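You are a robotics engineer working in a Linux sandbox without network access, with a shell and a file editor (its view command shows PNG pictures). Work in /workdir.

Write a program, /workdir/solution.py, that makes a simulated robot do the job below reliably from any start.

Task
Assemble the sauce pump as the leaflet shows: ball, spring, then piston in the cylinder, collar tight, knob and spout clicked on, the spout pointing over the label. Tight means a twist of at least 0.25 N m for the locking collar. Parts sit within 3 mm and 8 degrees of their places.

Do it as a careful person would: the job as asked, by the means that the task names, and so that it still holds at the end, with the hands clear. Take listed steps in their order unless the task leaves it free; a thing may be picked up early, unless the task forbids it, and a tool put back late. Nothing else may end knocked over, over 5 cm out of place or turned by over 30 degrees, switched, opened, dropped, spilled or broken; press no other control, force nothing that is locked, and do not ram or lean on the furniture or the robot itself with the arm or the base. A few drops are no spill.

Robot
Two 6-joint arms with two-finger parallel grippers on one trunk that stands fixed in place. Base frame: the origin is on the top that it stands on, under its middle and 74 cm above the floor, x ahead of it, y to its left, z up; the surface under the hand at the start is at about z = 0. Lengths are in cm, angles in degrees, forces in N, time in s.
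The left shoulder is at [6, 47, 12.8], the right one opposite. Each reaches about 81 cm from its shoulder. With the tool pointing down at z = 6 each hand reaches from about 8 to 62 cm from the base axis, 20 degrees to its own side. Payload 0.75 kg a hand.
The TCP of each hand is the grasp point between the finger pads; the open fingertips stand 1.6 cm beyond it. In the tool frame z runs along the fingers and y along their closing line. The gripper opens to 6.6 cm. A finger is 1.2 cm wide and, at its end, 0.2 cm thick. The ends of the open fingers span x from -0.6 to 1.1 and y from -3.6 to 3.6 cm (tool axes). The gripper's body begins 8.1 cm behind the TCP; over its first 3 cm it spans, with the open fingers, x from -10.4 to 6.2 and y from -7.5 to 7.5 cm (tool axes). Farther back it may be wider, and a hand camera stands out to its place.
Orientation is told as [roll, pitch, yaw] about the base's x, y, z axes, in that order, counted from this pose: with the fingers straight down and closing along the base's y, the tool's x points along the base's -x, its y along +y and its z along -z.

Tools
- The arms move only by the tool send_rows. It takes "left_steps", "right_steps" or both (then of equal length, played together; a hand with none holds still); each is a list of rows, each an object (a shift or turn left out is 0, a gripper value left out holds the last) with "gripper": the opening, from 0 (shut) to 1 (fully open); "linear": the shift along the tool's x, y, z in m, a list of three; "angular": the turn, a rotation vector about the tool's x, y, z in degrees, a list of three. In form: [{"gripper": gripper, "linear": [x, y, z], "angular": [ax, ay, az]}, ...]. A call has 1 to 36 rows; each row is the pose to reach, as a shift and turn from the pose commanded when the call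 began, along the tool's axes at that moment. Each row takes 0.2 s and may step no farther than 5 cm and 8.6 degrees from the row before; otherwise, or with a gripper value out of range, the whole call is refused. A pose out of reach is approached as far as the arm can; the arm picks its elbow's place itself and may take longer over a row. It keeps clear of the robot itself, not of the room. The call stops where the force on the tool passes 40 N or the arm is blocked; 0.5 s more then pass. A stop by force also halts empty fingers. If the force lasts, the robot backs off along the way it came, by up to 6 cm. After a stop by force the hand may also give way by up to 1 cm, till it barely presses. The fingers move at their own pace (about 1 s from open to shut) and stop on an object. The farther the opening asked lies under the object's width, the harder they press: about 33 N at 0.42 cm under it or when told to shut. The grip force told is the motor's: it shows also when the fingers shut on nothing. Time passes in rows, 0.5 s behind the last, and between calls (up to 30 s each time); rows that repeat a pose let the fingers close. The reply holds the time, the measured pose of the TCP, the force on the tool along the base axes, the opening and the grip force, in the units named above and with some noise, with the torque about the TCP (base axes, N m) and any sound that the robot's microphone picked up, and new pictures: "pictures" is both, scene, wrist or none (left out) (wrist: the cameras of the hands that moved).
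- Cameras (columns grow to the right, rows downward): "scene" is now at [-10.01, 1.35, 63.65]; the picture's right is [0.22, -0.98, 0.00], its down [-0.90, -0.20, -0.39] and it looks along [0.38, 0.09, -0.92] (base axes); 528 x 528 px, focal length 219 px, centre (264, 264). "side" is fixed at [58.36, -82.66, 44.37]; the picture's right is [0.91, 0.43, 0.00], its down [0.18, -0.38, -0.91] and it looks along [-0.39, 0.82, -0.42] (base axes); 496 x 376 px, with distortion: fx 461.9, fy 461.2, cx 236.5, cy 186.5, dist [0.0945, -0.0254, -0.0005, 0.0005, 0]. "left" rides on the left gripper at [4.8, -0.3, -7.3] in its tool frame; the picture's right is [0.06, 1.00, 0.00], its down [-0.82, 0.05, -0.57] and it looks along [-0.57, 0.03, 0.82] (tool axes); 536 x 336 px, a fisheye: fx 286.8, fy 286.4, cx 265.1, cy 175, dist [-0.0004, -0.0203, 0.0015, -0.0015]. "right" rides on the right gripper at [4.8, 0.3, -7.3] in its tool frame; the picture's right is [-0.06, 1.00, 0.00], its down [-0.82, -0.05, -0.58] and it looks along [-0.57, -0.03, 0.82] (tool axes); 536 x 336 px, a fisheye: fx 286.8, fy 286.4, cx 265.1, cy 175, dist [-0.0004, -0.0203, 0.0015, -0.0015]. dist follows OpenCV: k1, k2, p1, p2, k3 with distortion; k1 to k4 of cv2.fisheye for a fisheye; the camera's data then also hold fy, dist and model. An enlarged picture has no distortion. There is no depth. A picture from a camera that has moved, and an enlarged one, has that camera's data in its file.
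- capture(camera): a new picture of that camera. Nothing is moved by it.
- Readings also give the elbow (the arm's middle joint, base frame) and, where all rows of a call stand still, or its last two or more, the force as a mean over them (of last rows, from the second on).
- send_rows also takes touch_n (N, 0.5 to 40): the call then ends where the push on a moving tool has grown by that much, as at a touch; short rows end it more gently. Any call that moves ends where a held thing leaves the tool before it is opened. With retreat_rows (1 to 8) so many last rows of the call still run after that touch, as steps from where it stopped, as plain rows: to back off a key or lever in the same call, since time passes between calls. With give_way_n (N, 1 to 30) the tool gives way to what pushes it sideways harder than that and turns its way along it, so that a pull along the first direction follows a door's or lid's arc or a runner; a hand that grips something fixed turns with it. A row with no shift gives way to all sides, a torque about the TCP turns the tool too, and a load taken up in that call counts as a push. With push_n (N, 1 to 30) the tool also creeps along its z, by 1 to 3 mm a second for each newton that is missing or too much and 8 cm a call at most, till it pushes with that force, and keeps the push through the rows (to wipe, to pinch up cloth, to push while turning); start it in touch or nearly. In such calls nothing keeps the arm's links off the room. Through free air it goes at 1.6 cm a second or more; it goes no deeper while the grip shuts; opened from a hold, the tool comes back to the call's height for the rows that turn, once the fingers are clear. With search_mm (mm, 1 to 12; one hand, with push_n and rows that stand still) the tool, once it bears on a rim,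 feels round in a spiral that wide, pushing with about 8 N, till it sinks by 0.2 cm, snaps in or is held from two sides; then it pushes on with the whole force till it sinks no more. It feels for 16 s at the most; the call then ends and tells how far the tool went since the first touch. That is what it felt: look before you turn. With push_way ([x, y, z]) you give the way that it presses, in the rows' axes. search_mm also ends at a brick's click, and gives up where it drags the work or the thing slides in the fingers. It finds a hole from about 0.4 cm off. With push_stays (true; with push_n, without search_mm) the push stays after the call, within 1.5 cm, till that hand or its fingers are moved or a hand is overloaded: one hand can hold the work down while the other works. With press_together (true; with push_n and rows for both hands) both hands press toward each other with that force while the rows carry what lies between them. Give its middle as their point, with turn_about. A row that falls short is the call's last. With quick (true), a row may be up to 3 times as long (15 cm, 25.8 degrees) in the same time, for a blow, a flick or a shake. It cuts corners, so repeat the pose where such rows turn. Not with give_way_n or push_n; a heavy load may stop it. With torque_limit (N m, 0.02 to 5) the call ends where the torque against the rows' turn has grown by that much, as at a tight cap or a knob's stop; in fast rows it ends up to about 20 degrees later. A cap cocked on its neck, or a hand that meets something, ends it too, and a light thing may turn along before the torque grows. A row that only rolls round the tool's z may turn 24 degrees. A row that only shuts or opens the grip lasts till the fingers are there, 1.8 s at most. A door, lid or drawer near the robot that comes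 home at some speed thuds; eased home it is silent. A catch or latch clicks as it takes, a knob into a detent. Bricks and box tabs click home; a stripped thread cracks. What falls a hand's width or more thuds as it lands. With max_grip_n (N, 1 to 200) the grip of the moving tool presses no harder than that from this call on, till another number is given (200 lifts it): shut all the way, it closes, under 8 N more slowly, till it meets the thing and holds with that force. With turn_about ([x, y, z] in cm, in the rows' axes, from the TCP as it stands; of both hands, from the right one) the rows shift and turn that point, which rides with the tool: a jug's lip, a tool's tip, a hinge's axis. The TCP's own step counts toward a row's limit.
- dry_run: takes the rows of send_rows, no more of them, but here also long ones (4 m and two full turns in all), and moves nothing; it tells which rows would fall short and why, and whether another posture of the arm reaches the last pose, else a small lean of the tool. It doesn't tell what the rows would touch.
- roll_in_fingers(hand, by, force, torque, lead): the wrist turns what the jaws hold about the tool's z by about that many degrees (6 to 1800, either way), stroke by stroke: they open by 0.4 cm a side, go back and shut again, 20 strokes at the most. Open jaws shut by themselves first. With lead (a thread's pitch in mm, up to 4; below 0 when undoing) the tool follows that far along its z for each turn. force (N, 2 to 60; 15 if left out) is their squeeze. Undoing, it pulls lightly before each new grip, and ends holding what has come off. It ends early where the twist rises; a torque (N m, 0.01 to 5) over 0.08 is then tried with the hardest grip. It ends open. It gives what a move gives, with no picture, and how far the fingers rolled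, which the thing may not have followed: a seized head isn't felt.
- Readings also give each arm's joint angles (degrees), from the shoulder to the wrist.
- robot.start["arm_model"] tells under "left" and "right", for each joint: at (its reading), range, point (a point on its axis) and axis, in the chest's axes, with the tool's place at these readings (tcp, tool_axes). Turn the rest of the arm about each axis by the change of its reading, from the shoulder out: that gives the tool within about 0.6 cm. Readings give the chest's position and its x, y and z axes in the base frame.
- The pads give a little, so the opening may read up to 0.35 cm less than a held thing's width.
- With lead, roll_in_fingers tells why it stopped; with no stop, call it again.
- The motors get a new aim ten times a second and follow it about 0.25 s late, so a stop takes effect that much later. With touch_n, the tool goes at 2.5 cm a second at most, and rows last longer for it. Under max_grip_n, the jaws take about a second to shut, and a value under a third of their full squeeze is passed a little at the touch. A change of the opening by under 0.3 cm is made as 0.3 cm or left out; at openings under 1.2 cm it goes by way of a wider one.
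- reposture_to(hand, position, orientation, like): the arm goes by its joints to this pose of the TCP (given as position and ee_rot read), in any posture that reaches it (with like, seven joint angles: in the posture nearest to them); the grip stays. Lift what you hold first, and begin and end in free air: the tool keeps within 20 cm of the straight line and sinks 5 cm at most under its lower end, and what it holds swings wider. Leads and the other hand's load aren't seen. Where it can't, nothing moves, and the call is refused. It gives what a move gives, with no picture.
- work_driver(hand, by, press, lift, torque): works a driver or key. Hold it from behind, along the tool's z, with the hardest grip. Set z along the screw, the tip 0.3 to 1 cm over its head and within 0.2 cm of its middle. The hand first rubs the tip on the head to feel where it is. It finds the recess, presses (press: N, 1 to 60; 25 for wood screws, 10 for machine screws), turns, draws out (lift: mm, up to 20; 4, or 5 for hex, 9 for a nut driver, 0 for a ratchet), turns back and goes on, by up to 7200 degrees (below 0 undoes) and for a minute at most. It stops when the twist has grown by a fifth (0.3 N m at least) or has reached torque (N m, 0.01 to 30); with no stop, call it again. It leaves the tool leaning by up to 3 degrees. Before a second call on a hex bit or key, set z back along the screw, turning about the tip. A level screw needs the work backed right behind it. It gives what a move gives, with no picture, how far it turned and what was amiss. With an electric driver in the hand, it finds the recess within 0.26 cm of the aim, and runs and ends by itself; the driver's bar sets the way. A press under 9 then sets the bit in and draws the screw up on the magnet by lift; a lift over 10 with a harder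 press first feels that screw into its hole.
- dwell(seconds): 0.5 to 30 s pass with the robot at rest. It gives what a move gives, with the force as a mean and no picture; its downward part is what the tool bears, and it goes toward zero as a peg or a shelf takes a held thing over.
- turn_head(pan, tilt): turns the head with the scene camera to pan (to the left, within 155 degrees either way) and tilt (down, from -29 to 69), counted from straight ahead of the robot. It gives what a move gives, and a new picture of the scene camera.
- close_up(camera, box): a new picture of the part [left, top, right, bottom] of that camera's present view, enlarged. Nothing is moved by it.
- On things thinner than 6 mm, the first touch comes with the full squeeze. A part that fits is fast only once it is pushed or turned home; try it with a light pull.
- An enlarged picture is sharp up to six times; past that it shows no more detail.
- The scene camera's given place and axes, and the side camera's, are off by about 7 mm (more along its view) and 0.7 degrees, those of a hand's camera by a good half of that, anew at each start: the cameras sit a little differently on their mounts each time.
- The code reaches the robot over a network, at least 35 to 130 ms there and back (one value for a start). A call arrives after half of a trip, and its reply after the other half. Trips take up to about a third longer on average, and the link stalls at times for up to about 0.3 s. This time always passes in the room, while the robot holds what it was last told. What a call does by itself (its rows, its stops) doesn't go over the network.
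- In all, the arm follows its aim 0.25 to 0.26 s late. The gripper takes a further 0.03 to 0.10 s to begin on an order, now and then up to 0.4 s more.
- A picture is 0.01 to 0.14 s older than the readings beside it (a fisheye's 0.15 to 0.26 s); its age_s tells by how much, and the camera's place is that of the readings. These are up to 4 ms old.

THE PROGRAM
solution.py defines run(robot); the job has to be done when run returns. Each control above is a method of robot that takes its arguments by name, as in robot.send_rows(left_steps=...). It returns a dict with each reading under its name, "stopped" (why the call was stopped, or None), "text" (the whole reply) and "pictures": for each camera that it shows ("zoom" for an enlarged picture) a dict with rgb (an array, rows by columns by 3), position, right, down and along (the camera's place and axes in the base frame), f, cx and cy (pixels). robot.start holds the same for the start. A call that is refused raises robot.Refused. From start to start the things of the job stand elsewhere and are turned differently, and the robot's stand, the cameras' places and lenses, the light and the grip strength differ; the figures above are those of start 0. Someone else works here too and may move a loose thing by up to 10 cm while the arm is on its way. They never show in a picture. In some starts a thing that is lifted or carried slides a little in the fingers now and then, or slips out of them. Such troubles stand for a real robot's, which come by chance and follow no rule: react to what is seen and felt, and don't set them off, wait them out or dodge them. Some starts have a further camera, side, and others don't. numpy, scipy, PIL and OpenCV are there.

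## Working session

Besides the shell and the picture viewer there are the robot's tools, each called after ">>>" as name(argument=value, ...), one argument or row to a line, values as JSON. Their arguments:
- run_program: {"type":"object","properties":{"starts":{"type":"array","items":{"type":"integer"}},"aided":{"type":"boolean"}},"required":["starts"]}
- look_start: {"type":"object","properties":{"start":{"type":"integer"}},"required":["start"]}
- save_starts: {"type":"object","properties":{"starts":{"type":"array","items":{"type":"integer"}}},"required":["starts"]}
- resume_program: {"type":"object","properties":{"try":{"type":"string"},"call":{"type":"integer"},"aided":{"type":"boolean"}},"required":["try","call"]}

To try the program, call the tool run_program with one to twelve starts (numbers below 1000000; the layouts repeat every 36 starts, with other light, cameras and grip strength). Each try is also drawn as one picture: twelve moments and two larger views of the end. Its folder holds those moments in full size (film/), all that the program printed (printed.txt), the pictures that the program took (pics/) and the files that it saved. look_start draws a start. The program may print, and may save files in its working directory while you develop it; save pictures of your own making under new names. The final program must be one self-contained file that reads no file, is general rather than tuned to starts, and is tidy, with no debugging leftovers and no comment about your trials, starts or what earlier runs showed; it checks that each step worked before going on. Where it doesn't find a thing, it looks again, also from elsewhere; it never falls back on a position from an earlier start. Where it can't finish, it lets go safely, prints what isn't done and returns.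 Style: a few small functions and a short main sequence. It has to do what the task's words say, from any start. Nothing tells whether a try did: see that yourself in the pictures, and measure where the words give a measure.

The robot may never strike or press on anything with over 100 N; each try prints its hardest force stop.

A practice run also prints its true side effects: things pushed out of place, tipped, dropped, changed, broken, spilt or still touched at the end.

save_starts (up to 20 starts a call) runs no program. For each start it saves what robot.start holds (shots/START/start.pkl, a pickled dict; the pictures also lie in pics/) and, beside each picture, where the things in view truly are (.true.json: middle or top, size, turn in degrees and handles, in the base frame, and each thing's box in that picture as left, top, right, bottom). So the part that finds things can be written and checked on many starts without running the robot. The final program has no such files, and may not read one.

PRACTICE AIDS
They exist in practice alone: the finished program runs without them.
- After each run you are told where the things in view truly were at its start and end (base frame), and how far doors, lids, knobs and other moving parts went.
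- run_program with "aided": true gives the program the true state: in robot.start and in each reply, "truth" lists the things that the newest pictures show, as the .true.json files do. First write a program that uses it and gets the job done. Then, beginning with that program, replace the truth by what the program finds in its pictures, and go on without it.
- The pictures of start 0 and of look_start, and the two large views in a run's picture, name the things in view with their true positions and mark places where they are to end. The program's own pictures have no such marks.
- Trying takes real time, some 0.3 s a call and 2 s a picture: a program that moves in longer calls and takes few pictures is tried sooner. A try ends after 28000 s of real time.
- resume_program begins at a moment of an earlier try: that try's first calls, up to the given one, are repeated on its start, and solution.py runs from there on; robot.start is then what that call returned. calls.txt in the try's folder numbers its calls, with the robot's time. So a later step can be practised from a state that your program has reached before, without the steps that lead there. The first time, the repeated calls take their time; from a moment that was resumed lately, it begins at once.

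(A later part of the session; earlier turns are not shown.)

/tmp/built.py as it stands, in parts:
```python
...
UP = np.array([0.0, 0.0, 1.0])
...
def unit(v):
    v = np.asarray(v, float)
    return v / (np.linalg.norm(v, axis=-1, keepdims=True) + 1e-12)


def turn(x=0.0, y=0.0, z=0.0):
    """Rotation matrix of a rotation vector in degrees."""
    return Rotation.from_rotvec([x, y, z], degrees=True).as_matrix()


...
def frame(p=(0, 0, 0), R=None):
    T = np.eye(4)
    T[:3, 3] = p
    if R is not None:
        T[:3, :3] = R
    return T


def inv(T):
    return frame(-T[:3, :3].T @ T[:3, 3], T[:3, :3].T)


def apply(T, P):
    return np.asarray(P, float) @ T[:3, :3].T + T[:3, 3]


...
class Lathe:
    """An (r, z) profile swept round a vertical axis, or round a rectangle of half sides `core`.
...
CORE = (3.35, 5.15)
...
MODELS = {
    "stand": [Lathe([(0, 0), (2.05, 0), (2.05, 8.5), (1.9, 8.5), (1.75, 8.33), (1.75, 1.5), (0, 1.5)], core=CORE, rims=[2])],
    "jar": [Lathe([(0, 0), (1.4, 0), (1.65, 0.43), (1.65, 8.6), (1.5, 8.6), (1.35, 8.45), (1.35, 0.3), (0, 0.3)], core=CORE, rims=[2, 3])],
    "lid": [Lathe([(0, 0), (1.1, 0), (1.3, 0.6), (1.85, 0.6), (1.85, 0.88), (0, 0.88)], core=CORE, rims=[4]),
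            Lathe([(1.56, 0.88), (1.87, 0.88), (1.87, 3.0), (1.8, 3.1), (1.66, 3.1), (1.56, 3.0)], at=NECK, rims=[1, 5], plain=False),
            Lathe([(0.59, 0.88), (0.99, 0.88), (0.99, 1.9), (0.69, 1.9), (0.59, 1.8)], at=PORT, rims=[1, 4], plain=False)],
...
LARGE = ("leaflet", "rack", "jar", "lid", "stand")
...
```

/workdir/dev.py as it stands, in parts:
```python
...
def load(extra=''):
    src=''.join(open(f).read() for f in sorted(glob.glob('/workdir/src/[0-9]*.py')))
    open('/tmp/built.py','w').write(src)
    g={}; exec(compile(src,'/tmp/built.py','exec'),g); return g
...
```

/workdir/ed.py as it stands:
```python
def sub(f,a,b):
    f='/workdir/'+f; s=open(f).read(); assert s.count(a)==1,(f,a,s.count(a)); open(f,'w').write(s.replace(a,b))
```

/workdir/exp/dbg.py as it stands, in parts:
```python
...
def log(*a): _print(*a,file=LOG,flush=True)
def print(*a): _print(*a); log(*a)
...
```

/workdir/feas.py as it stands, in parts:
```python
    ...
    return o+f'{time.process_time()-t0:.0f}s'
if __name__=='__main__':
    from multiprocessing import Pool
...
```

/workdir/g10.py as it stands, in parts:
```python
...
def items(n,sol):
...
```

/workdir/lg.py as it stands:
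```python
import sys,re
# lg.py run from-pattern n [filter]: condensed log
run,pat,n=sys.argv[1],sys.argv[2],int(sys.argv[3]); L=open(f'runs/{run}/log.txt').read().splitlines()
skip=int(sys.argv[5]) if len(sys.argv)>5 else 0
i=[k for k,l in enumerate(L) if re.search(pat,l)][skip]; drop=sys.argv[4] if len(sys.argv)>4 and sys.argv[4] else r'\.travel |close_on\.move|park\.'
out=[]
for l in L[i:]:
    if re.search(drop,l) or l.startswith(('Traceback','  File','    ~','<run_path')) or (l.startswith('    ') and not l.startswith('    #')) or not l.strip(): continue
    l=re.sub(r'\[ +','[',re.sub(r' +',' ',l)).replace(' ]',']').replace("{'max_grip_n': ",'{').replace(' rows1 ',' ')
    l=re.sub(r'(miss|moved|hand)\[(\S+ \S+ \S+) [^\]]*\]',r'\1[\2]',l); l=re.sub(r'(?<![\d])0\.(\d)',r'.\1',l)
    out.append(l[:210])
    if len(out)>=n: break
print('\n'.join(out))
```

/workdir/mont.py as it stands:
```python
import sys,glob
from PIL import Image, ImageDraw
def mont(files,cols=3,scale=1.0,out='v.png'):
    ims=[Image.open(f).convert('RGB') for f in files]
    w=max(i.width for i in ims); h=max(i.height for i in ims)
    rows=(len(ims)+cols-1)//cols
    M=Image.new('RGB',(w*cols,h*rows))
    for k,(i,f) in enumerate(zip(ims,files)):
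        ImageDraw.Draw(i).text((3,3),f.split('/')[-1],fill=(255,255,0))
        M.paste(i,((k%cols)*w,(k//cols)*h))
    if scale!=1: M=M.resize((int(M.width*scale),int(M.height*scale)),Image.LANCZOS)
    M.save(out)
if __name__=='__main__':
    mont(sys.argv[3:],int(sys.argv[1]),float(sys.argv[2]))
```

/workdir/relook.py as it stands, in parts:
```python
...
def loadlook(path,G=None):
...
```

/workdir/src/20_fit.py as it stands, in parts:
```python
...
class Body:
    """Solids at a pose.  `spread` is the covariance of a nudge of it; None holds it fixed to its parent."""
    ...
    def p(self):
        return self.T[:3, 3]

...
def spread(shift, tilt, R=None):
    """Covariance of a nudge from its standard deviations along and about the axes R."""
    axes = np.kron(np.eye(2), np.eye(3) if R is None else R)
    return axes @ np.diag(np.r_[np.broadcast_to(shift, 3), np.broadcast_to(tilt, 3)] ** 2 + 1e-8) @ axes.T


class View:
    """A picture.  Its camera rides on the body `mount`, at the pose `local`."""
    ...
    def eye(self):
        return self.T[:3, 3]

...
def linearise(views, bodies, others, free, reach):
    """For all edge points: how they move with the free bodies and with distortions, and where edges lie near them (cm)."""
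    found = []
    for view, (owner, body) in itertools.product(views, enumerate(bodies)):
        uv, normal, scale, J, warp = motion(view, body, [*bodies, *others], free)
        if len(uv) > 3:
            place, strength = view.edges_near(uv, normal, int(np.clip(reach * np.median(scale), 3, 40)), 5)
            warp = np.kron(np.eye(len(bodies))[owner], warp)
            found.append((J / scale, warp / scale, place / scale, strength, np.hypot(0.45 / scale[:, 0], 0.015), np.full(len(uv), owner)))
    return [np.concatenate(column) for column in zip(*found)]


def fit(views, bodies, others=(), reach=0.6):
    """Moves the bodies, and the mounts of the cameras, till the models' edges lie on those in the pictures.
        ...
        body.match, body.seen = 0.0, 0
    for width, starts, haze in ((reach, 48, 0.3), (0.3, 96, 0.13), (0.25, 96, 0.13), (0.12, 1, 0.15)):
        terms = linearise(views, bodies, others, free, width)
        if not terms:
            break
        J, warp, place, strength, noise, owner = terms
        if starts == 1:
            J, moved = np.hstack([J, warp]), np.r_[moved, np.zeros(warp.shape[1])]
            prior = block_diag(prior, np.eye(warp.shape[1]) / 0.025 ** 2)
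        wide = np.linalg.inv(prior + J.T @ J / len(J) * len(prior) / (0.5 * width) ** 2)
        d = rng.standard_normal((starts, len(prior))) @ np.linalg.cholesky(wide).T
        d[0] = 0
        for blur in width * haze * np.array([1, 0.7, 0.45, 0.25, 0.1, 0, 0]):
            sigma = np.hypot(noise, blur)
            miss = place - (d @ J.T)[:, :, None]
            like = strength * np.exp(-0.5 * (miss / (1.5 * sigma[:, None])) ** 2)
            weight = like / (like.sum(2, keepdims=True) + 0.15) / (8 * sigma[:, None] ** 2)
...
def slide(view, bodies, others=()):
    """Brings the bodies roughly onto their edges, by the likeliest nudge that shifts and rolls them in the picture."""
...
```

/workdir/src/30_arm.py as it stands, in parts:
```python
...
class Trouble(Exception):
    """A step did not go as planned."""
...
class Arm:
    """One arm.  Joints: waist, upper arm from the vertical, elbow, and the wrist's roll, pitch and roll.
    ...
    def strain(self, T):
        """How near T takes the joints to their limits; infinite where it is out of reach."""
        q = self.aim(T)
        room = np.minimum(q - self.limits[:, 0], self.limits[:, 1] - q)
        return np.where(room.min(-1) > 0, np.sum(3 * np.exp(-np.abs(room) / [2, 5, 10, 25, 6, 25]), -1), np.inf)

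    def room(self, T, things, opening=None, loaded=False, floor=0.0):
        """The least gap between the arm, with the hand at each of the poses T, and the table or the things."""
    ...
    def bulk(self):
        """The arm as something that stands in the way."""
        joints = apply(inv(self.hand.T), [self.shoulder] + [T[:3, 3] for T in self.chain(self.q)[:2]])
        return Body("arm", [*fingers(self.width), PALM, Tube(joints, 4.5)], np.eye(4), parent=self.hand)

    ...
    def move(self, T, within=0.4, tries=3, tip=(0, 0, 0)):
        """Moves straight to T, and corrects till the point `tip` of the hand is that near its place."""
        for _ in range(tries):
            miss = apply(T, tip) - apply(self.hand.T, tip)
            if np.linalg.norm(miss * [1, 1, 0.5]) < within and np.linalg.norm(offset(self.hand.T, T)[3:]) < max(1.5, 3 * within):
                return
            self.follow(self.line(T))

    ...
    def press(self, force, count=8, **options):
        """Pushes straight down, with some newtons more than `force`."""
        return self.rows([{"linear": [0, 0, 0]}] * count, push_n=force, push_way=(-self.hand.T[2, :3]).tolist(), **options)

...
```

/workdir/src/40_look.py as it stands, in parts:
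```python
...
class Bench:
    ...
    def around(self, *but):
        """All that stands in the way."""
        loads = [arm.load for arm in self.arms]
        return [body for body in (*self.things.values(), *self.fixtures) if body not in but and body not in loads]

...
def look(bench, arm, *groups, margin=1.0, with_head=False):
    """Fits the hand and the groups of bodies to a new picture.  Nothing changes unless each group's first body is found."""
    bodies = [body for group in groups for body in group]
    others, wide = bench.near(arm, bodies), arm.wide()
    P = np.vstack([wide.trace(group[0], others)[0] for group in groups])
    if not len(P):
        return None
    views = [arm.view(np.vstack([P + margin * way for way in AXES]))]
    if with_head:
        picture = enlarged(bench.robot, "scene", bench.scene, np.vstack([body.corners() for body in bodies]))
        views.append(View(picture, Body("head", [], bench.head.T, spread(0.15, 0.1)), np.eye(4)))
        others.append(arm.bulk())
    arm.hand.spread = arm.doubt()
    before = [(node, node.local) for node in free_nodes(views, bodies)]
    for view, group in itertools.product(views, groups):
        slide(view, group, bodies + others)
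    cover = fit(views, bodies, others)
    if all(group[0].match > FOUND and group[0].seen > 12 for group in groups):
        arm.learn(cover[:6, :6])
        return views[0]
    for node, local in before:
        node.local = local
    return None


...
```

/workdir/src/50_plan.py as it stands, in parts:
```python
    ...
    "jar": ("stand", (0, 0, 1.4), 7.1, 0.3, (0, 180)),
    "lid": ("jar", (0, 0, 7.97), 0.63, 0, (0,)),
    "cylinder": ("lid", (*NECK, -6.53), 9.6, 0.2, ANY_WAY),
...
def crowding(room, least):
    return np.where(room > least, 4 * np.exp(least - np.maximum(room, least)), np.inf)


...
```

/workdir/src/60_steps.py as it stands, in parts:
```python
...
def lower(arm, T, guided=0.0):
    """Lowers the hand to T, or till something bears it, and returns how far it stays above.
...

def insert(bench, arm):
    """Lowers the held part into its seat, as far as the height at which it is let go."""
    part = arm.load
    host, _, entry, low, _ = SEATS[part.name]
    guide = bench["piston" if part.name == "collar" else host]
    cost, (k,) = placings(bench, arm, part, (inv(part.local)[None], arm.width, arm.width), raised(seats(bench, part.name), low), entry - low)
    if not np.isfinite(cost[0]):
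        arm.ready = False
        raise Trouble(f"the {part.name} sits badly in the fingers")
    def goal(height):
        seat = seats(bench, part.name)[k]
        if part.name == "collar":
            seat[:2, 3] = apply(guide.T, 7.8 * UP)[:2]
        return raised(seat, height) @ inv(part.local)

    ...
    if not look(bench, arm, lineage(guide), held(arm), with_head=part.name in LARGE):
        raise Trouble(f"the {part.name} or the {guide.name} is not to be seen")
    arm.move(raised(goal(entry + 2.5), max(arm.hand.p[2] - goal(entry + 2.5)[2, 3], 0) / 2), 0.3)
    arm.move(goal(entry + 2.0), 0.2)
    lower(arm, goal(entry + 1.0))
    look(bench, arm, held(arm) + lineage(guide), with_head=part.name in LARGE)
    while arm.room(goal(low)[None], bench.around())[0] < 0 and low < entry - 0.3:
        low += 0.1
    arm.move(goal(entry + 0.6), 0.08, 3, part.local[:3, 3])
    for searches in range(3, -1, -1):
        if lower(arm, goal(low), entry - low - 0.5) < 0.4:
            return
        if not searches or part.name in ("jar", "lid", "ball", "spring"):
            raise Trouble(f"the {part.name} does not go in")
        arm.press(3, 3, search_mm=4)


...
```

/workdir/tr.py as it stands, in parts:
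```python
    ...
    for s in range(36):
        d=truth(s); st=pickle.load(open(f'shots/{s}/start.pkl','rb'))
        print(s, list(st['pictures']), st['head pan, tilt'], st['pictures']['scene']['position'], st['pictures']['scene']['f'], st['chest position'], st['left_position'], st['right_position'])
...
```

View /workdir/v.png

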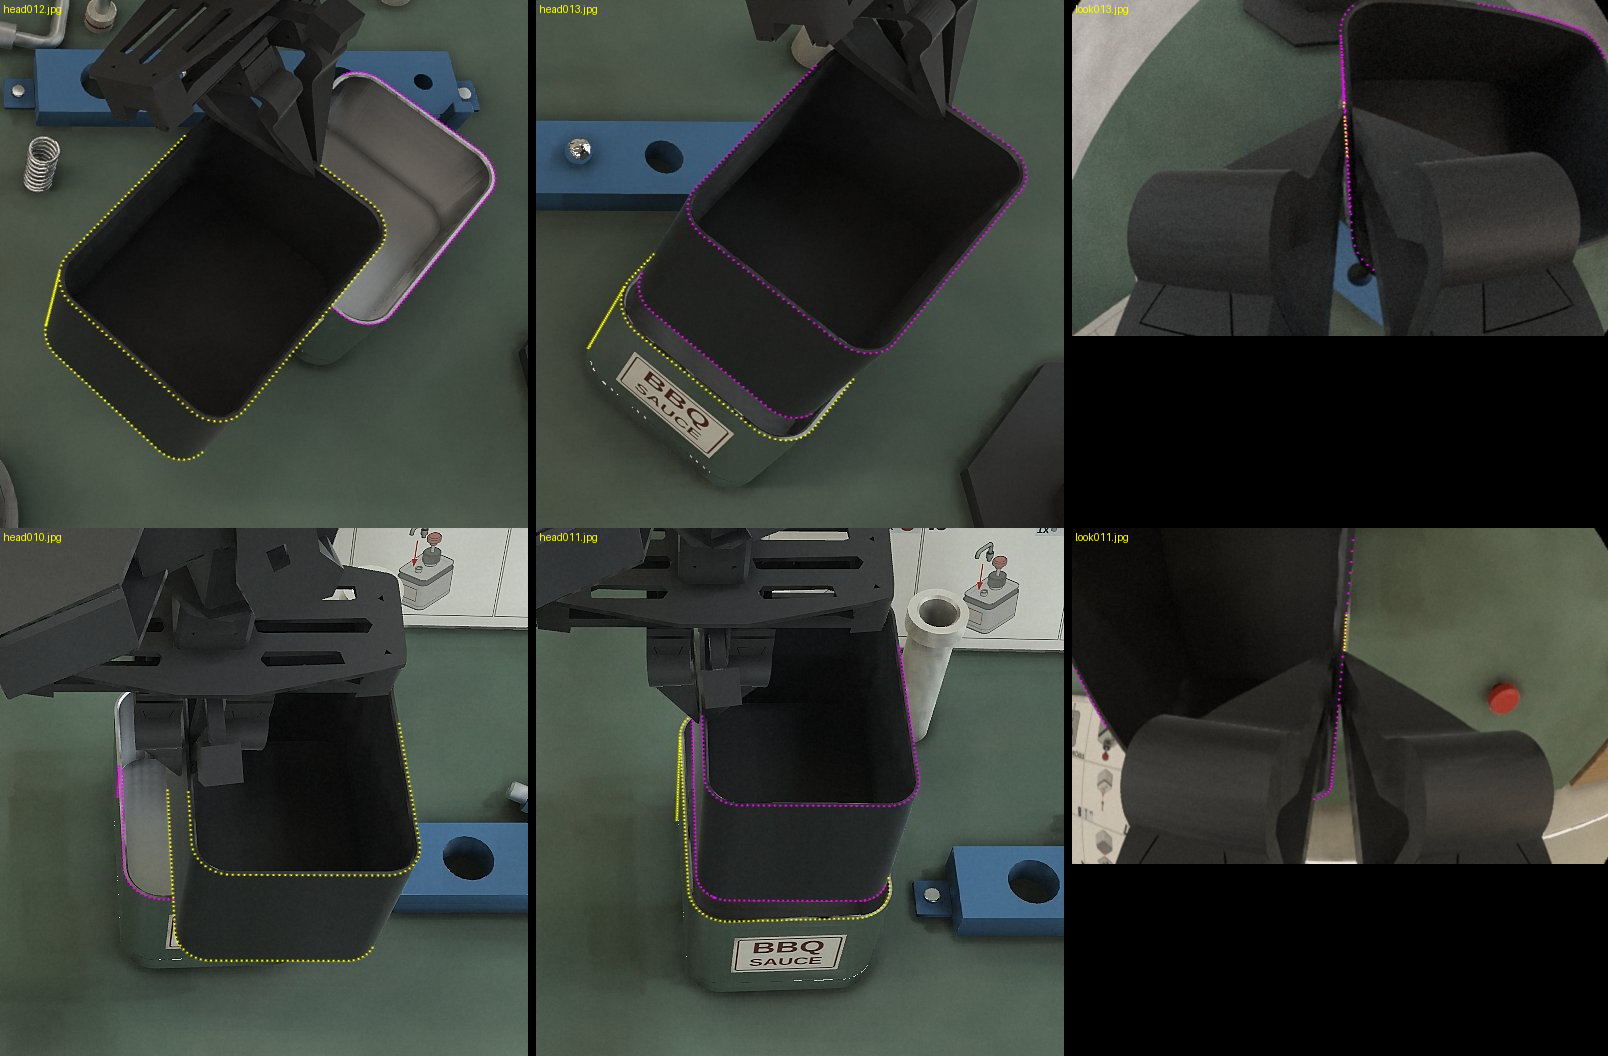

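```bash
cd /workdir; cat > /tmp/e.py <<'E'
from ed import sub
sub('src/20_fit.py','''    for view, (owner, body) in itertools.product(views, enumerate(bodies)):''','''    for k, (view, (owner, body)) in enumerate(itertools.product(views, enumerate(bodies))):''')
sub('src/20_fit.py','''            warp = np.kron(np.eye(len(bodies))[owner], warp)
''','''            warp = np.kron(np.eye(len(views) * len(bodies))[k], warp * np.hypot(0.022, 0.6 / scale))
''')
sub('src/20_fit.py','''np.eye(warp.shape[1]) / 0.025 ** 2)''','''np.eye(warp.shape[1]))''')
sub('src/40_look.py','''spread(0.15, 0.1)), np.eye(4)))''','''spread([0.2, 0.2, 0.6], 0.1, bench.head.T[:3, :3])), np.eye(4)))''')
sub('src/60_steps.py','''def insert(bench, arm):''','''def lean_in(bench, arm, rim, depth):
    """Dips one corner of the held jar or lid under the pose `rim`, slides it into the opening's corner and levels the part."""
    paths = []
    for way in itertools.product((1, -1), (1, -1), (0,)):
        corner = frame(np.multiply(way, [*CORE, 0]) + way)
        tipped = corner @ frame(R=turn(*np.cross(UP, 10 * unit(np.divide(way, [*CORE, 1]))))) @ inv(corner)
        steps = ((-0.5, 1, tipped), (-0.5, -depth, tipped), (0.25, -depth, tipped), (0.35, -depth, np.eye(4)), (0, 0.7 - 2 * depth, np.eye(4)))
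        paths.append(np.array([rim @ frame(np.multiply(shift, way) + height * UP) @ lean @ inv(arm.load.local) for shift, height, lean in steps]))
    path = min(paths, key=lambda path: np.max(arm.strain(path) + crowding(arm.room(path, bench.around()), -0.3)))
    for k, T in enumerate(path):
        arm.move(T, 0.12, 1 if k else 3, arm.load.local[:3, 3])


def insert(bench, arm):''')
sub('src/60_steps.py','''    arm.move(goal(entry + 0.6), 0.08, 3, part.local[:3, 3])
    for searches in range(3, -1, -1):
        if lower(arm, goal(low), entry - low - 0.5) < 0.4:
            return
        if not searches or part.name in ("jar", "lid", "ball", "spring"):
            raise Trouble(f"the {part.name} does not go in")
        arm.press(3, 3, search_mm=4)
''','''    if part.name in LARGE:
        lean_in(bench, arm, goal(entry) @ part.local, min(entry + 0.1, 1.1))
    else:
        arm.move(goal(entry + 0.6), 0.08, 3, part.local[:3, 3])
    for searches in range(3, -1, -1):
        if lower(arm, goal(low), entry - low - 0.5) < (1.3 if part.name in LARGE else 0.4):
            return
        if not searches or part.name in ("jar", "lid", "ball", "spring"):
            raise Trouble(f"the {part.name} does not go in")
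        arm.press(3, 3, search_mm=4)
''')
sub('src/50_plan.py','''"lid": ("jar", (0, 0, 7.97), 0.63, 0, (0,)),''','''"lid": ("jar", (0, 0, 7.97), 0.63, -0.5, (0,)),''')
E
python3 /tmp/e.py; F='\.travel |close_on\.move|park\.|let_go|lift|grip|survey'; python3 lg.py 035_start0 'pick jar' 50 "$F|lower"; python3 lg.py 035_start7 'pick lid' 30 "$F|lower|move"
```

```text
 pick jar right seat cost 4.4 w.3 lean 30 [69. 41. 69. 27. 80. -116.]
 look8 #66 close_on r ok hand[.23 .04 .39] jar:.64/154[-.76 .02 -.01]t0/0
 look9 #68 close_on r ok hand[-.07 .08 -.24] jar:.66/81[-.87 -.04 -0.]t0/0
 look10 #82 insert r ok hand[-.49 .1 -.61] stand:.70/294[-.53 -.75 -.05]t1/0 jar:.80/191[-.57 -.73 -.06]t1/1
 #83 r insert.move rows9 miss[.05 -.01 -.26] p[38.7 -8.17 19.26] F[-8.2, -17.0, -7.7] w.12
 look11 #88 insert r ok hand[-.04 -.04 -.13] jar:.77/213[-.46 -.75 -.1]t0/0 stand:.70/136[-.61 -.77 -.05]t1/0
 #89 r insert.move miss[.04 -.14 -.02] p[38.61 -8.33 17.89] F[-8.3, -17.5, -6.6] w.12
 #90 r insert.move miss[-.03 -.01 -.01] p[38.55 -8.2 17.9] F[-7.7, -17.2, -6.8] w.12
 look12 #114 inspect r ok hand[-.03 .08 .23] jar:.68/106[-.57 -.65 .31]t1/0 stand:.50/89[-.51 -.83 -.06]t1/0
 look13 #116 inspect r ok hand[-.03 0. -.03] jar:.72/108[-.57 -.57 .39]t0/0 stand:.81/49[-.51 -.8 -.05]t1/0
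 inspect jar [-.09 -.19 .39] -.2 jar[37.1, -12.1, 5.7]y72.0t0
Trouble: the jar does not sit right.
 pick jar right seat cost 7.1 w.3 lean 10 [42. 30. 78. 7. 77. -124.]
 look14 #143 close_on r ok hand[.16 -.14 .03] jar:.64/113[-.6 -.64 .23]t2/0 stand:.62/51[-.52 -.59 -.06]t1/0
 look15 #145 close_on r ok hand[.12 .1 .06] jar:.62/85[-.87 -.53 -.04]t2/0 stand:.61/36[-.56 -.51 -.06]t1/0
 ! 153 send_rows {'stopped': 'stopped in row 4 (right hand): the force on the tool passed its limit at 40 N (the readings are from after the stop)'}
Trouble: the right arm was stopped: stopped in row 4 (right hand): the force on the tool passed its limit at 40 N (the readings are from after the stop); the commanded pose is now the measured one.
Trouble: no hand gets at the jar.
Trouble: no hand gets at the jar.
 pick jar right seat cost 11.5 w.3 lean 0 [37. 40. 66. -2. 74. 156.]
 look16 #212 close_on r FAIL hand[.01 .16 -.03] jar:.22/164[1.94 -1.23 -2.41]t0/13
Trouble: the jar is not where it was.
 pick jar right seat cost 14.8 w.3 lean 10 [39. 48. 52. -5. 89. -22.]
 look17 #238 close_on r FAIL hand[.09 .03 .03] jar:.31/85[1.91 -1.26 -2.4]t0/13
Trouble: the jar is not where it was.
== put_in_jar False call 238 pics 71 clock 403.9 cpu 68 jar[37.0, -14.1, 6.7]y59.0t13
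== recover True call 257 pics 79 clock 427.0 cpu 73
== rest True call 257 pics 79 clock 427.0 cpu 73
Not done: fitting the jar, fitting the lid, fitting the cylinder, fitting the ball, fitting the spring, fitting the piston, fitting the collar, tightening the collar, fitting the knob, fitting the spout.
FINAL jar[-.5 .1 1.]y0t13 lid[-43.2 -38.6 -9.3]y-86t0 cylinder[18.3 -13. -2.8]y-0t0 ball[15.8 -1.9 -1.2]y0t0 spring[4.5 -13.4 -5.2]y-0t0 piston[24.7 -22. -10.]y-0t0 collar[-36.6 -11. -11.4]y0t0 knob[-14.9 -12.6
 pick lid left seat cost 2.8 w3.74 lean 11 [-45. 13. 119. 13. 54. 62.]
 look13 #120 close_on l ok hand[-.01 -.09 -.16] lid:.76/206[.59 -.43 .01]t1/0
 look14 #123 close_on l ok hand[.16 .08 .01] lid:.83/188[.72 -.2 .02]t1/0
 look15 #137 insert l ok hand[-.21 .14 .49] jar:.51/170[.57 -.07 -.01]t1/0 stand:.67/151[.57 -.09 -.05]t1/0 lid:.77/316[.2 .01 .67]t1/1
 look16 #144 insert l ok hand[-.04 -.02 -.08] lid:.77/299[.18 -.07 .54]t0/1 jar:.59/54[.69 -.05 0.]t0/0 stand:.65/132[.69 -.04 -.04]t0/0
Trouble: the lid does not go in.
 look17 #178 insert l ok hand[.08 .05 .03] jar:.53/170[.56 -.1 -.01]t0/0 stand:.65/135[.72 .06 -.06]t0/0 lid:.77/311[.31 -.01 .51]t2/1
 look18 #185 insert l ok hand[-.08 -0. -.01] lid:.78/304[.23 -.07 .47]t1/1 jar:.64/96[.64 -.19 -.01]t0/0 stand:.63/133[.77 .01 -.06]t0/0
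Trouble: the lid does not go in.
 look19 #216 insert l FAIL hand[-0. -.02 .01] jar:.35/171[.64 -.19 -.01]t0/0 stand:.76/135[.77 .01 -.06]t0/0 lid:.76/326[.29 -.13 .56]t0/4
Trouble: the lid or the jar is not to be seen.
 look20 #241 insert l ok hand[.17 .05 -.02] jar:.46/171[.56 -.05 -.02]t0/0 stand:.60/135[.71 .08 -.07]t0/0 lid:.77/320[.41 -.04 .35]t2/3
 look21 #247 insert l ok hand[-.16 0. -.04] lid:.78/296[.37 -.02 .32]t0/1 jar:.54/52[.68 -.04 -.01]t0/0 stand:.67/132[.79 .04 -.06]t0/0
Trouble: the lid does not go in.
 look22 #280 insert l ok hand[.05 .04 .02] jar:.49/157[.58 -.04 -.01]t0/0 stand:.78/134[.67 -.03 -.07]t0/0 lid:.78/308[.43 -.03 .43]t2/1
 look23 #286 insert l ok hand[-.11 -.02 .01] lid:.78/301[.25 -.02 .38]t0/1 jar:.60/53[.67 -.01 -0.]t0/0 stand:.64/134[.74 .02 -.06]t0/0
Trouble: the lid does not go in.
 look24 #315 insert l ok hand[.01 .07 .05] jar:.49/158[.54 -.03 -.01]t0/0 stand:.76/134[.62 -.03 -.07]t1/0 lid:.80/312[.33 -.06 .42]t4/2
 look25 #322 insert l ok hand[-.04 -.02 .04] lid:.78/306[.31 -.04 .38]t1/1 jar:.27/50[.48 -.05 -.01]t0/0 stand:.77/134[.55 -.04 -.06]t0/0
 look26 #333 inspect l ok hand[.09 .07 -.01] lid:.86/265[.38 .06 .19]t1/0 stand:.80/85[.49 .01 -.06]t0/0
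 inspect lid [.01 -.07 0.] .3 lid[20.6, -3.0, 10.9]y59.0t0
== put_in_lid True call 333 pics 91 clock 509.3 cpu 67 lid[20.6, -3.0, 10.9]y59.0t0
== rest True call 337 pics 91 clock 522.9 cpu 67
The pump is assembled.
FINAL lid[.1 -.3 0.]y-1t0 cylinder[-17.6 -5.4 -2.8]y-0t0 ball[-17.6 -21.4 -1.2]y-0t0 spring[-2.8 -24.2 -5.2]y0t0 piston[-5. -29.5 -10.]y-0t0 collar[14.1 1.7 -11.4]y0t0 knob[24.3 -3.9 -16.7]y0t0 spout[-24.7 -8. 
```

```bash
cd /workdir; python3 mont.py 3 1.0 runs/035_start7/head015.jpg runs/035_start7/head016.jpg runs/035_start7/look015.jpg runs/035_start0/look012.jpg runs/035_start0/look013.jpg runs/035_start7/look026.jpg
```

```text
(no output)
```

View /workdir/v.png

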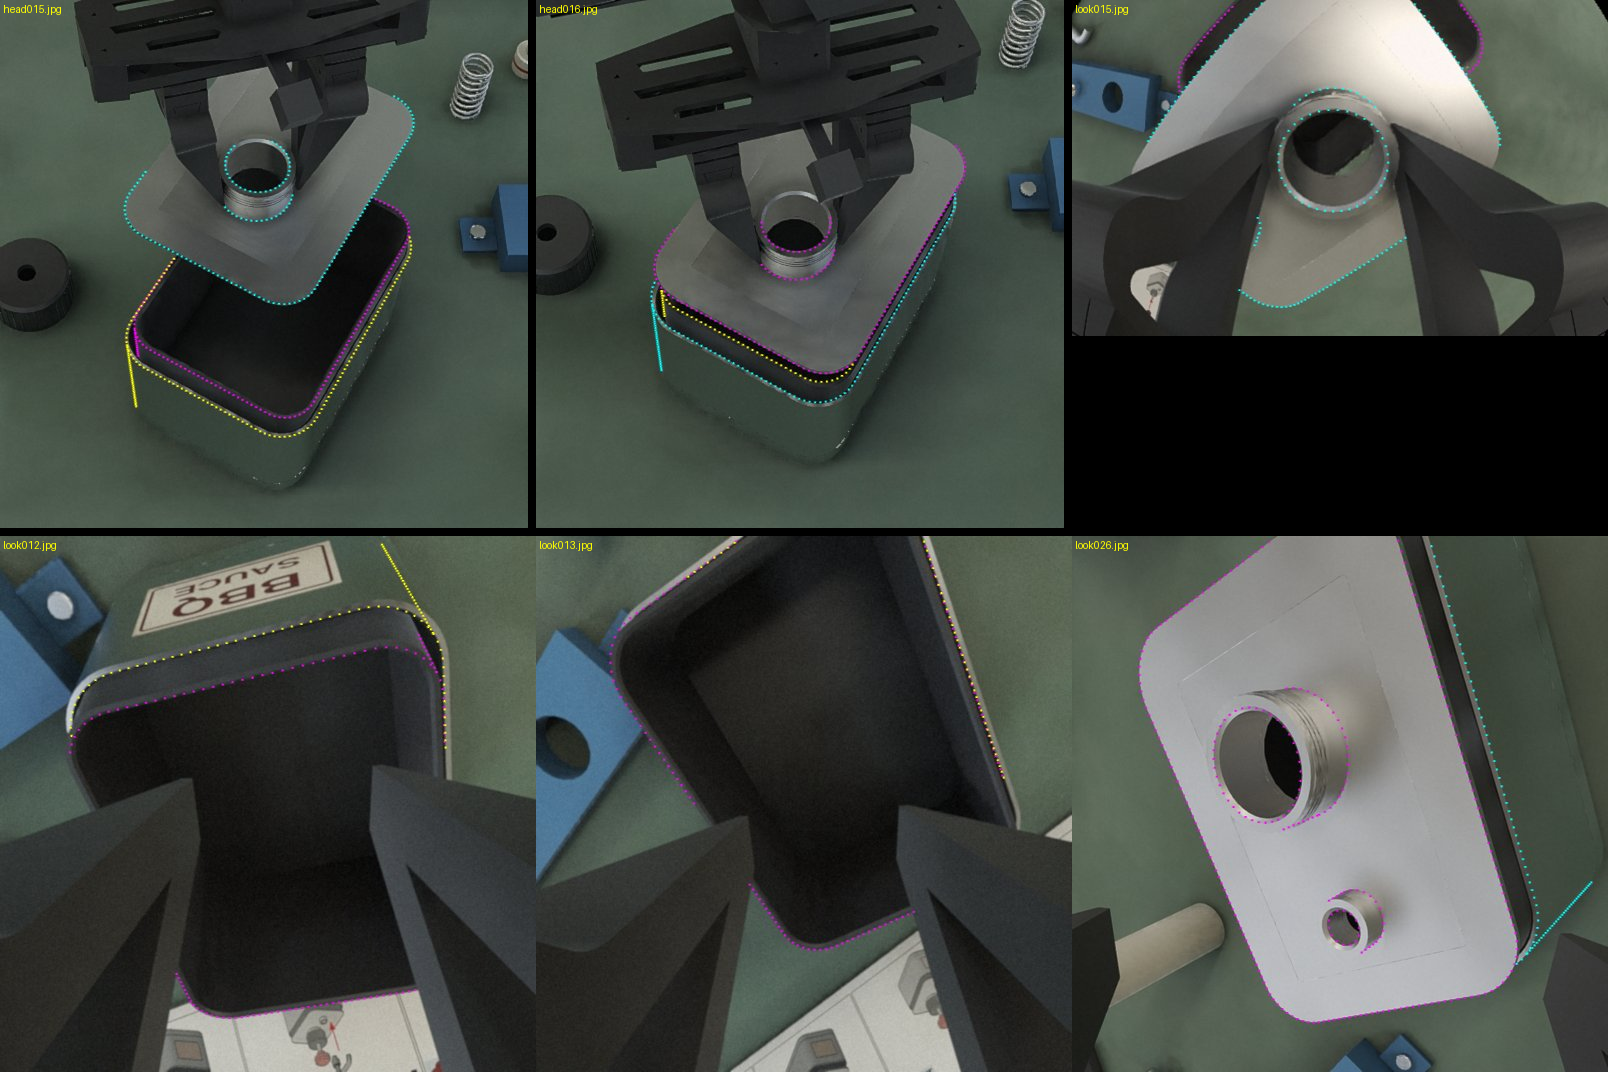

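```bash
cd /workdir; cat > rims.py <<'E'
import sys,re
from relook import *
import dev
S=pickle.load(open('/tmp/shifts.pkl','rb'))
HALF=dict(stand=4.25,jar=4.3,lid=1.55)
class R: pass
def cases():
    for run in sorted(glob.glob('runs/03[45]_start*')):
        s=int(run.split('start')[1]); n={}
        for l in open(run+'/log.txt'):
            m=re.match(r' look(\d+) #\d+ (insert|inspect) (\w) ',l)
            if not m: continue
            f=f'{run}/look{int(m[1]):03d}.pkl'; d=pickle.load(open(f,'rb')); names=sum(d['groups'],[])
            if not set(names)<=set(HALF): continue
            if m[2]=='insert' and '034' in run: continue
            key=(m[2],len(names)); n[key]=n.get(key,0)+1
            if n[key]<=2: yield f,s,m[2],names
def replay(f,s):
    view,groups,bodies,others,d=loadlook(f); views=[view]; h=f.replace('look','head')
    if os.path.exists(h):
        H=pickle.load(open(h,'rb')); pic=dict(H['pic']); pic['rgb']=cv2.imdecode(pic['rgb'],1)
        views.append(View(pic,Body('head',[],H['head'],spread([0.2,0.2,0.6],0.1,H['head'][:3,:3])),np.eye(4)))
        r=R(); r.start=pickle.load(open(f'shots/{s}/start.pkl','rb')); a=Arm(r,d['arm']); a.q=H['q']; a.hand=view.mount; a.width=d['pre']['hands'][d['arm']][1]; others.append(a.bulk())
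    for v,g in itertools.product(views,groups): slide(v,g,bodies+others)
    fit(views,bodies,others)
    return views,bodies,others,d
def err(bodies,d):
    B={b.name:b for b in bodies}; top='lid' if 'lid' in B else 'jar'; host='jar' if top=='lid' else 'stand'
    e=lambda n: apply(B[n].T,HALF[n]*UP)-d['truth'][n]['centre']
    return e(top)-e(host),top,B[top].match,B[host].match
if __name__=='__main__':
    C=list(cases()); out={}
    P0=MODELS['stand'][0].profile.tolist(); P1=MODELS['jar'][0].profile.tolist()
    for v in sys.argv[1:]:
        a,b=eval(v); MODELS['stand'][0]=Lathe(P0,core=CORE,rims=a); MODELS['jar'][0]=Lathe(P1,core=CORE,rims=b); E={}
        for f,s,kind,names in C:
            views,bodies,others,d=replay(f,s); e,top,m1,m2=err(bodies,d); E.setdefault((kind,top),[]).append([np.hypot(*e[:2]),e[2],m1,m2])
        print(v)
        for k,e in sorted(E.items()): e=np.array(e); print('  ',k,len(e),'xy rms %.2f max %.2f  z mean %.2f rms %.2f max %.2f  match %.2f/%.2f host %.2f/%.2f'%(np.sqrt((e[:,0]**2).mean()),e[:,0].max(),e[:,1].mean(),np.sqrt((e[:,1]**2).mean()),np.abs(e[:,1]).max(),e[:,2].mean(),e[:,2].min(),e[:,3].mean(),e[:,3].min()))
E
export OMP_NUM_THREADS=1; (python3 rims.py '[2],[2,3]' '[2,4],[2,3]' '[2,3],[2,3]' > /tmp/a.txt &  python3 rims.py '[2,4],[2,3,5]' '[2,4],[2,3,4]' '[2,3],[2,3,5]' > /tmp/b.txt; wait); cat /tmp/a.txt /tmp/b.txt
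```

```text
[2],[2,3]
   ('insert', 'jar') 14 xy rms 0.20 max 0.37  z mean -0.05 rms 0.18 max 0.33  match 0.72/0.63 host 0.72/0.58
   ('insert', 'lid') 8 xy rms 0.36 max 0.51  z mean 0.46 rms 0.47 max 0.59  match 0.76/0.72 host 0.51/0.00
   ('inspect', 'jar') 16 xy rms 0.23 max 0.55  z mean -0.44 rms 1.30 max 3.73  match 0.66/0.17 host 0.74/0.35
   ('inspect', 'lid') 14 xy rms 0.24 max 0.56  z mean 0.11 rms 0.19 max 0.32  match 0.78/0.68 host 0.37/0.00
[2,4],[2,3]
   ('insert', 'jar') 14 xy rms 0.17 max 0.39  z mean -0.07 rms 0.22 max 0.45  match 0.72/0.63 host 0.62/0.51
   ('insert', 'lid') 8 xy rms 0.30 max 0.52  z mean 0.49 rms 0.50 max 0.70  match 0.76/0.72 host 0.59/0.47
   ('inspect', 'jar') 16 xy rms 0.20 max 0.64  z mean -0.44 rms 1.30 max 3.75  match 0.65/0.15 host 0.63/0.36
   ('inspect', 'lid') 14 xy rms 0.23 max 0.57  z mean 0.20 rms 0.22 max 0.41  match 0.78/0.67 host 0.33/0.00
[2,3],[2,3]
   ('insert', 'jar') 14 xy rms 0.18 max 0.36  z mean -0.04 rms 0.20 max 0.38  match 0.72/0.59 host 0.57/0.44
   ('insert', 'lid') 8 xy rms 0.29 max 0.45  z mean 0.51 rms 0.53 max 0.78  match 0.77/0.72 host 0.54/0.25
   ('inspect', 'jar') 16 xy rms 0.22 max 0.60  z mean -0.46 rms 1.29 max 3.69  match 0.65/0.15 host 0.66/0.38
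   ('inspect', 'lid') 14 xy rms 0.24 max 0.57  z mean 0.13 rms 0.16 max 0.24  match 0.78/0.68 host 0.36/0.00
[2,4],[2,3,5]
   ('insert', 'jar') 14 xy rms 0.17 max 0.32  z mean 0.02 rms 0.18 max 0.31  match 0.57/0.49 host 0.62/0.50
   ('insert', 'lid') 8 xy rms 0.22 max 0.36  z mean 0.44 rms 0.46 max 0.65  match 0.76/0.72 host 0.50/0.44
   ('inspect', 'jar') 16 xy rms 0.22 max 0.58  z mean -0.34 rms 1.28 max 3.64  match 0.47/0.15 host 0.63/0.31
   ('inspect', 'lid') 14 xy rms 0.23 max 0.57  z mean 0.20 rms 0.22 max 0.41  match 0.78/0.67 host 0.33/0.00
[2,4],[2,3,4]
   ('insert', 'jar') 14 xy rms 0.18 max 0.41  z mean -0.04 rms 0.22 max 0.47  match 0.60/0.52 host 0.62/0.50
   ('insert', 'lid') 8 xy rms 0.25 max 0.36  z mean 0.47 rms 0.48 max 0.65  match 0.76/0.72 host 0.47/0.38
   ('inspect', 'jar') 16 xy rms 0.19 max 0.57  z mean -0.43 rms 1.37 max 3.87  match 0.53/0.14 host 0.62/0.27
   ('inspect', 'lid') 14 xy rms 0.20 max 0.56  z mean 0.21 rms 0.23 max 0.41  match 0.78/0.67 host 0.31/0.00
[2,3],[2,3,5]
   ('insert', 'jar') 14 xy rms 0.18 max 0.36  z mean 0.04 rms 0.18 max 0.37  match 0.58/0.51 host 0.56/0.43
   ('insert', 'lid') 8 xy rms 0.23 max 0.37  z mean 0.43 rms 0.45 max 0.64  match 0.76/0.72 host 0.51/0.44
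   ('inspect', 'jar') 16 xy rms 0.26 max 0.75  z mean -0.34 rms 1.30 max 3.85  match 0.46/0.15 host 0.66/0.38
   ('inspect', 'lid') 14 xy rms 0.24 max 0.57  z mean 0.13 rms 0.16 max 0.24  match 0.78/0.68 host 0.36/0.00
```

```bash
cd /workdir; cat > /tmp/k.py <<'E'
import sys; sys.path.insert(0,'/workdir')
from rims import *
P0=MODELS['stand'][0].profile.tolist(); P1=MODELS['jar'][0].profile.tolist()
MODELS['stand'][0]=Lathe(P0,core=CORE,rims=[2,4]); MODELS['jar'][0]=Lathe(P1,core=CORE,rims=[2,3,5])
for f,s,kind,names in cases():
    if kind!='insert' or 'lid' not in names: continue
    view,groups,bodies,others,d=loadlook(f); e0=err(bodies,d)[0]
    views,bodies,others,d=replay(f,s); e1=err(bodies,d)[0]
    out=[]
    # each body alone, free, in each view: depth error along the ray
    for v in views:
        v.mount.spread=None
        for b in bodies:
            c=Body(b.name,b.solids,b.T.copy(),spread(0.7,0.5)); 
            try: fit([v],[c],[x for x in bodies+others if x is not b],0.3)
            except Exception: continue
            if c.seen>30: out.append(f"{'H' if v is views[1] else 'h'}{b.name}{c.p[2]+HALF[b.name]-d['truth'][b.name]['centre'][2]:+.2f}")
    print(f[5:],e0,e1,*out)
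E
python3 /tmp/k.py
```

```text
035_start12/look015.pkl [-0.44 -0.34  0.27] [-0.07 -0.03  0.27] hjar-0.11 hlid+0.25 Hjar+0.12 Hstand+0.13 Hlid+0.20
035_start12/look016.pkl [0.05 0.   0.44] [-0.23  0.06  0.45] hlid+0.41 Hlid+0.48 Hstand-0.17
035_start2/look019.pkl [-0.05 -0.3   0.24] [-0.24  0.03  0.4 ] hjar-0.03 hlid+0.37 Hjar+0.39 Hstand-0.24 Hlid+0.17
035_start2/look020.pkl [-0.2   0.09  0.48] [-0.18  0.04  0.49] hlid+0.44 Hlid+0.52 Hjar-0.05 Hstand-0.16
035_start7/look015.pkl [-0.27 -0.12  0.12] [-0.35  0.09  0.65] hjar+0.08 hlid+0.66 Hjar+0.20 Hstand-0.15 Hlid+0.56
035_start7/look016.pkl [-0.36  0.01  0.64] [-0.26  0.02  0.62] hlid+0.62 Hlid+0.56 Hjar-0.01 Hstand-0.00
035_start9/look014.pkl [-0.25 -0.16  0.01] [-0.01 -0.05  0.24] hjar-0.06 hlid+0.26 Hjar+0.14 Hstand-0.05 Hlid+0.16
035_start9/look015.pkl [-0.32 -0.11  0.43] [-0.18 -0.06  0.4 ] hlid+0.40 Hlid+0.21 Hjar+0.00 Hstand+0.04
```

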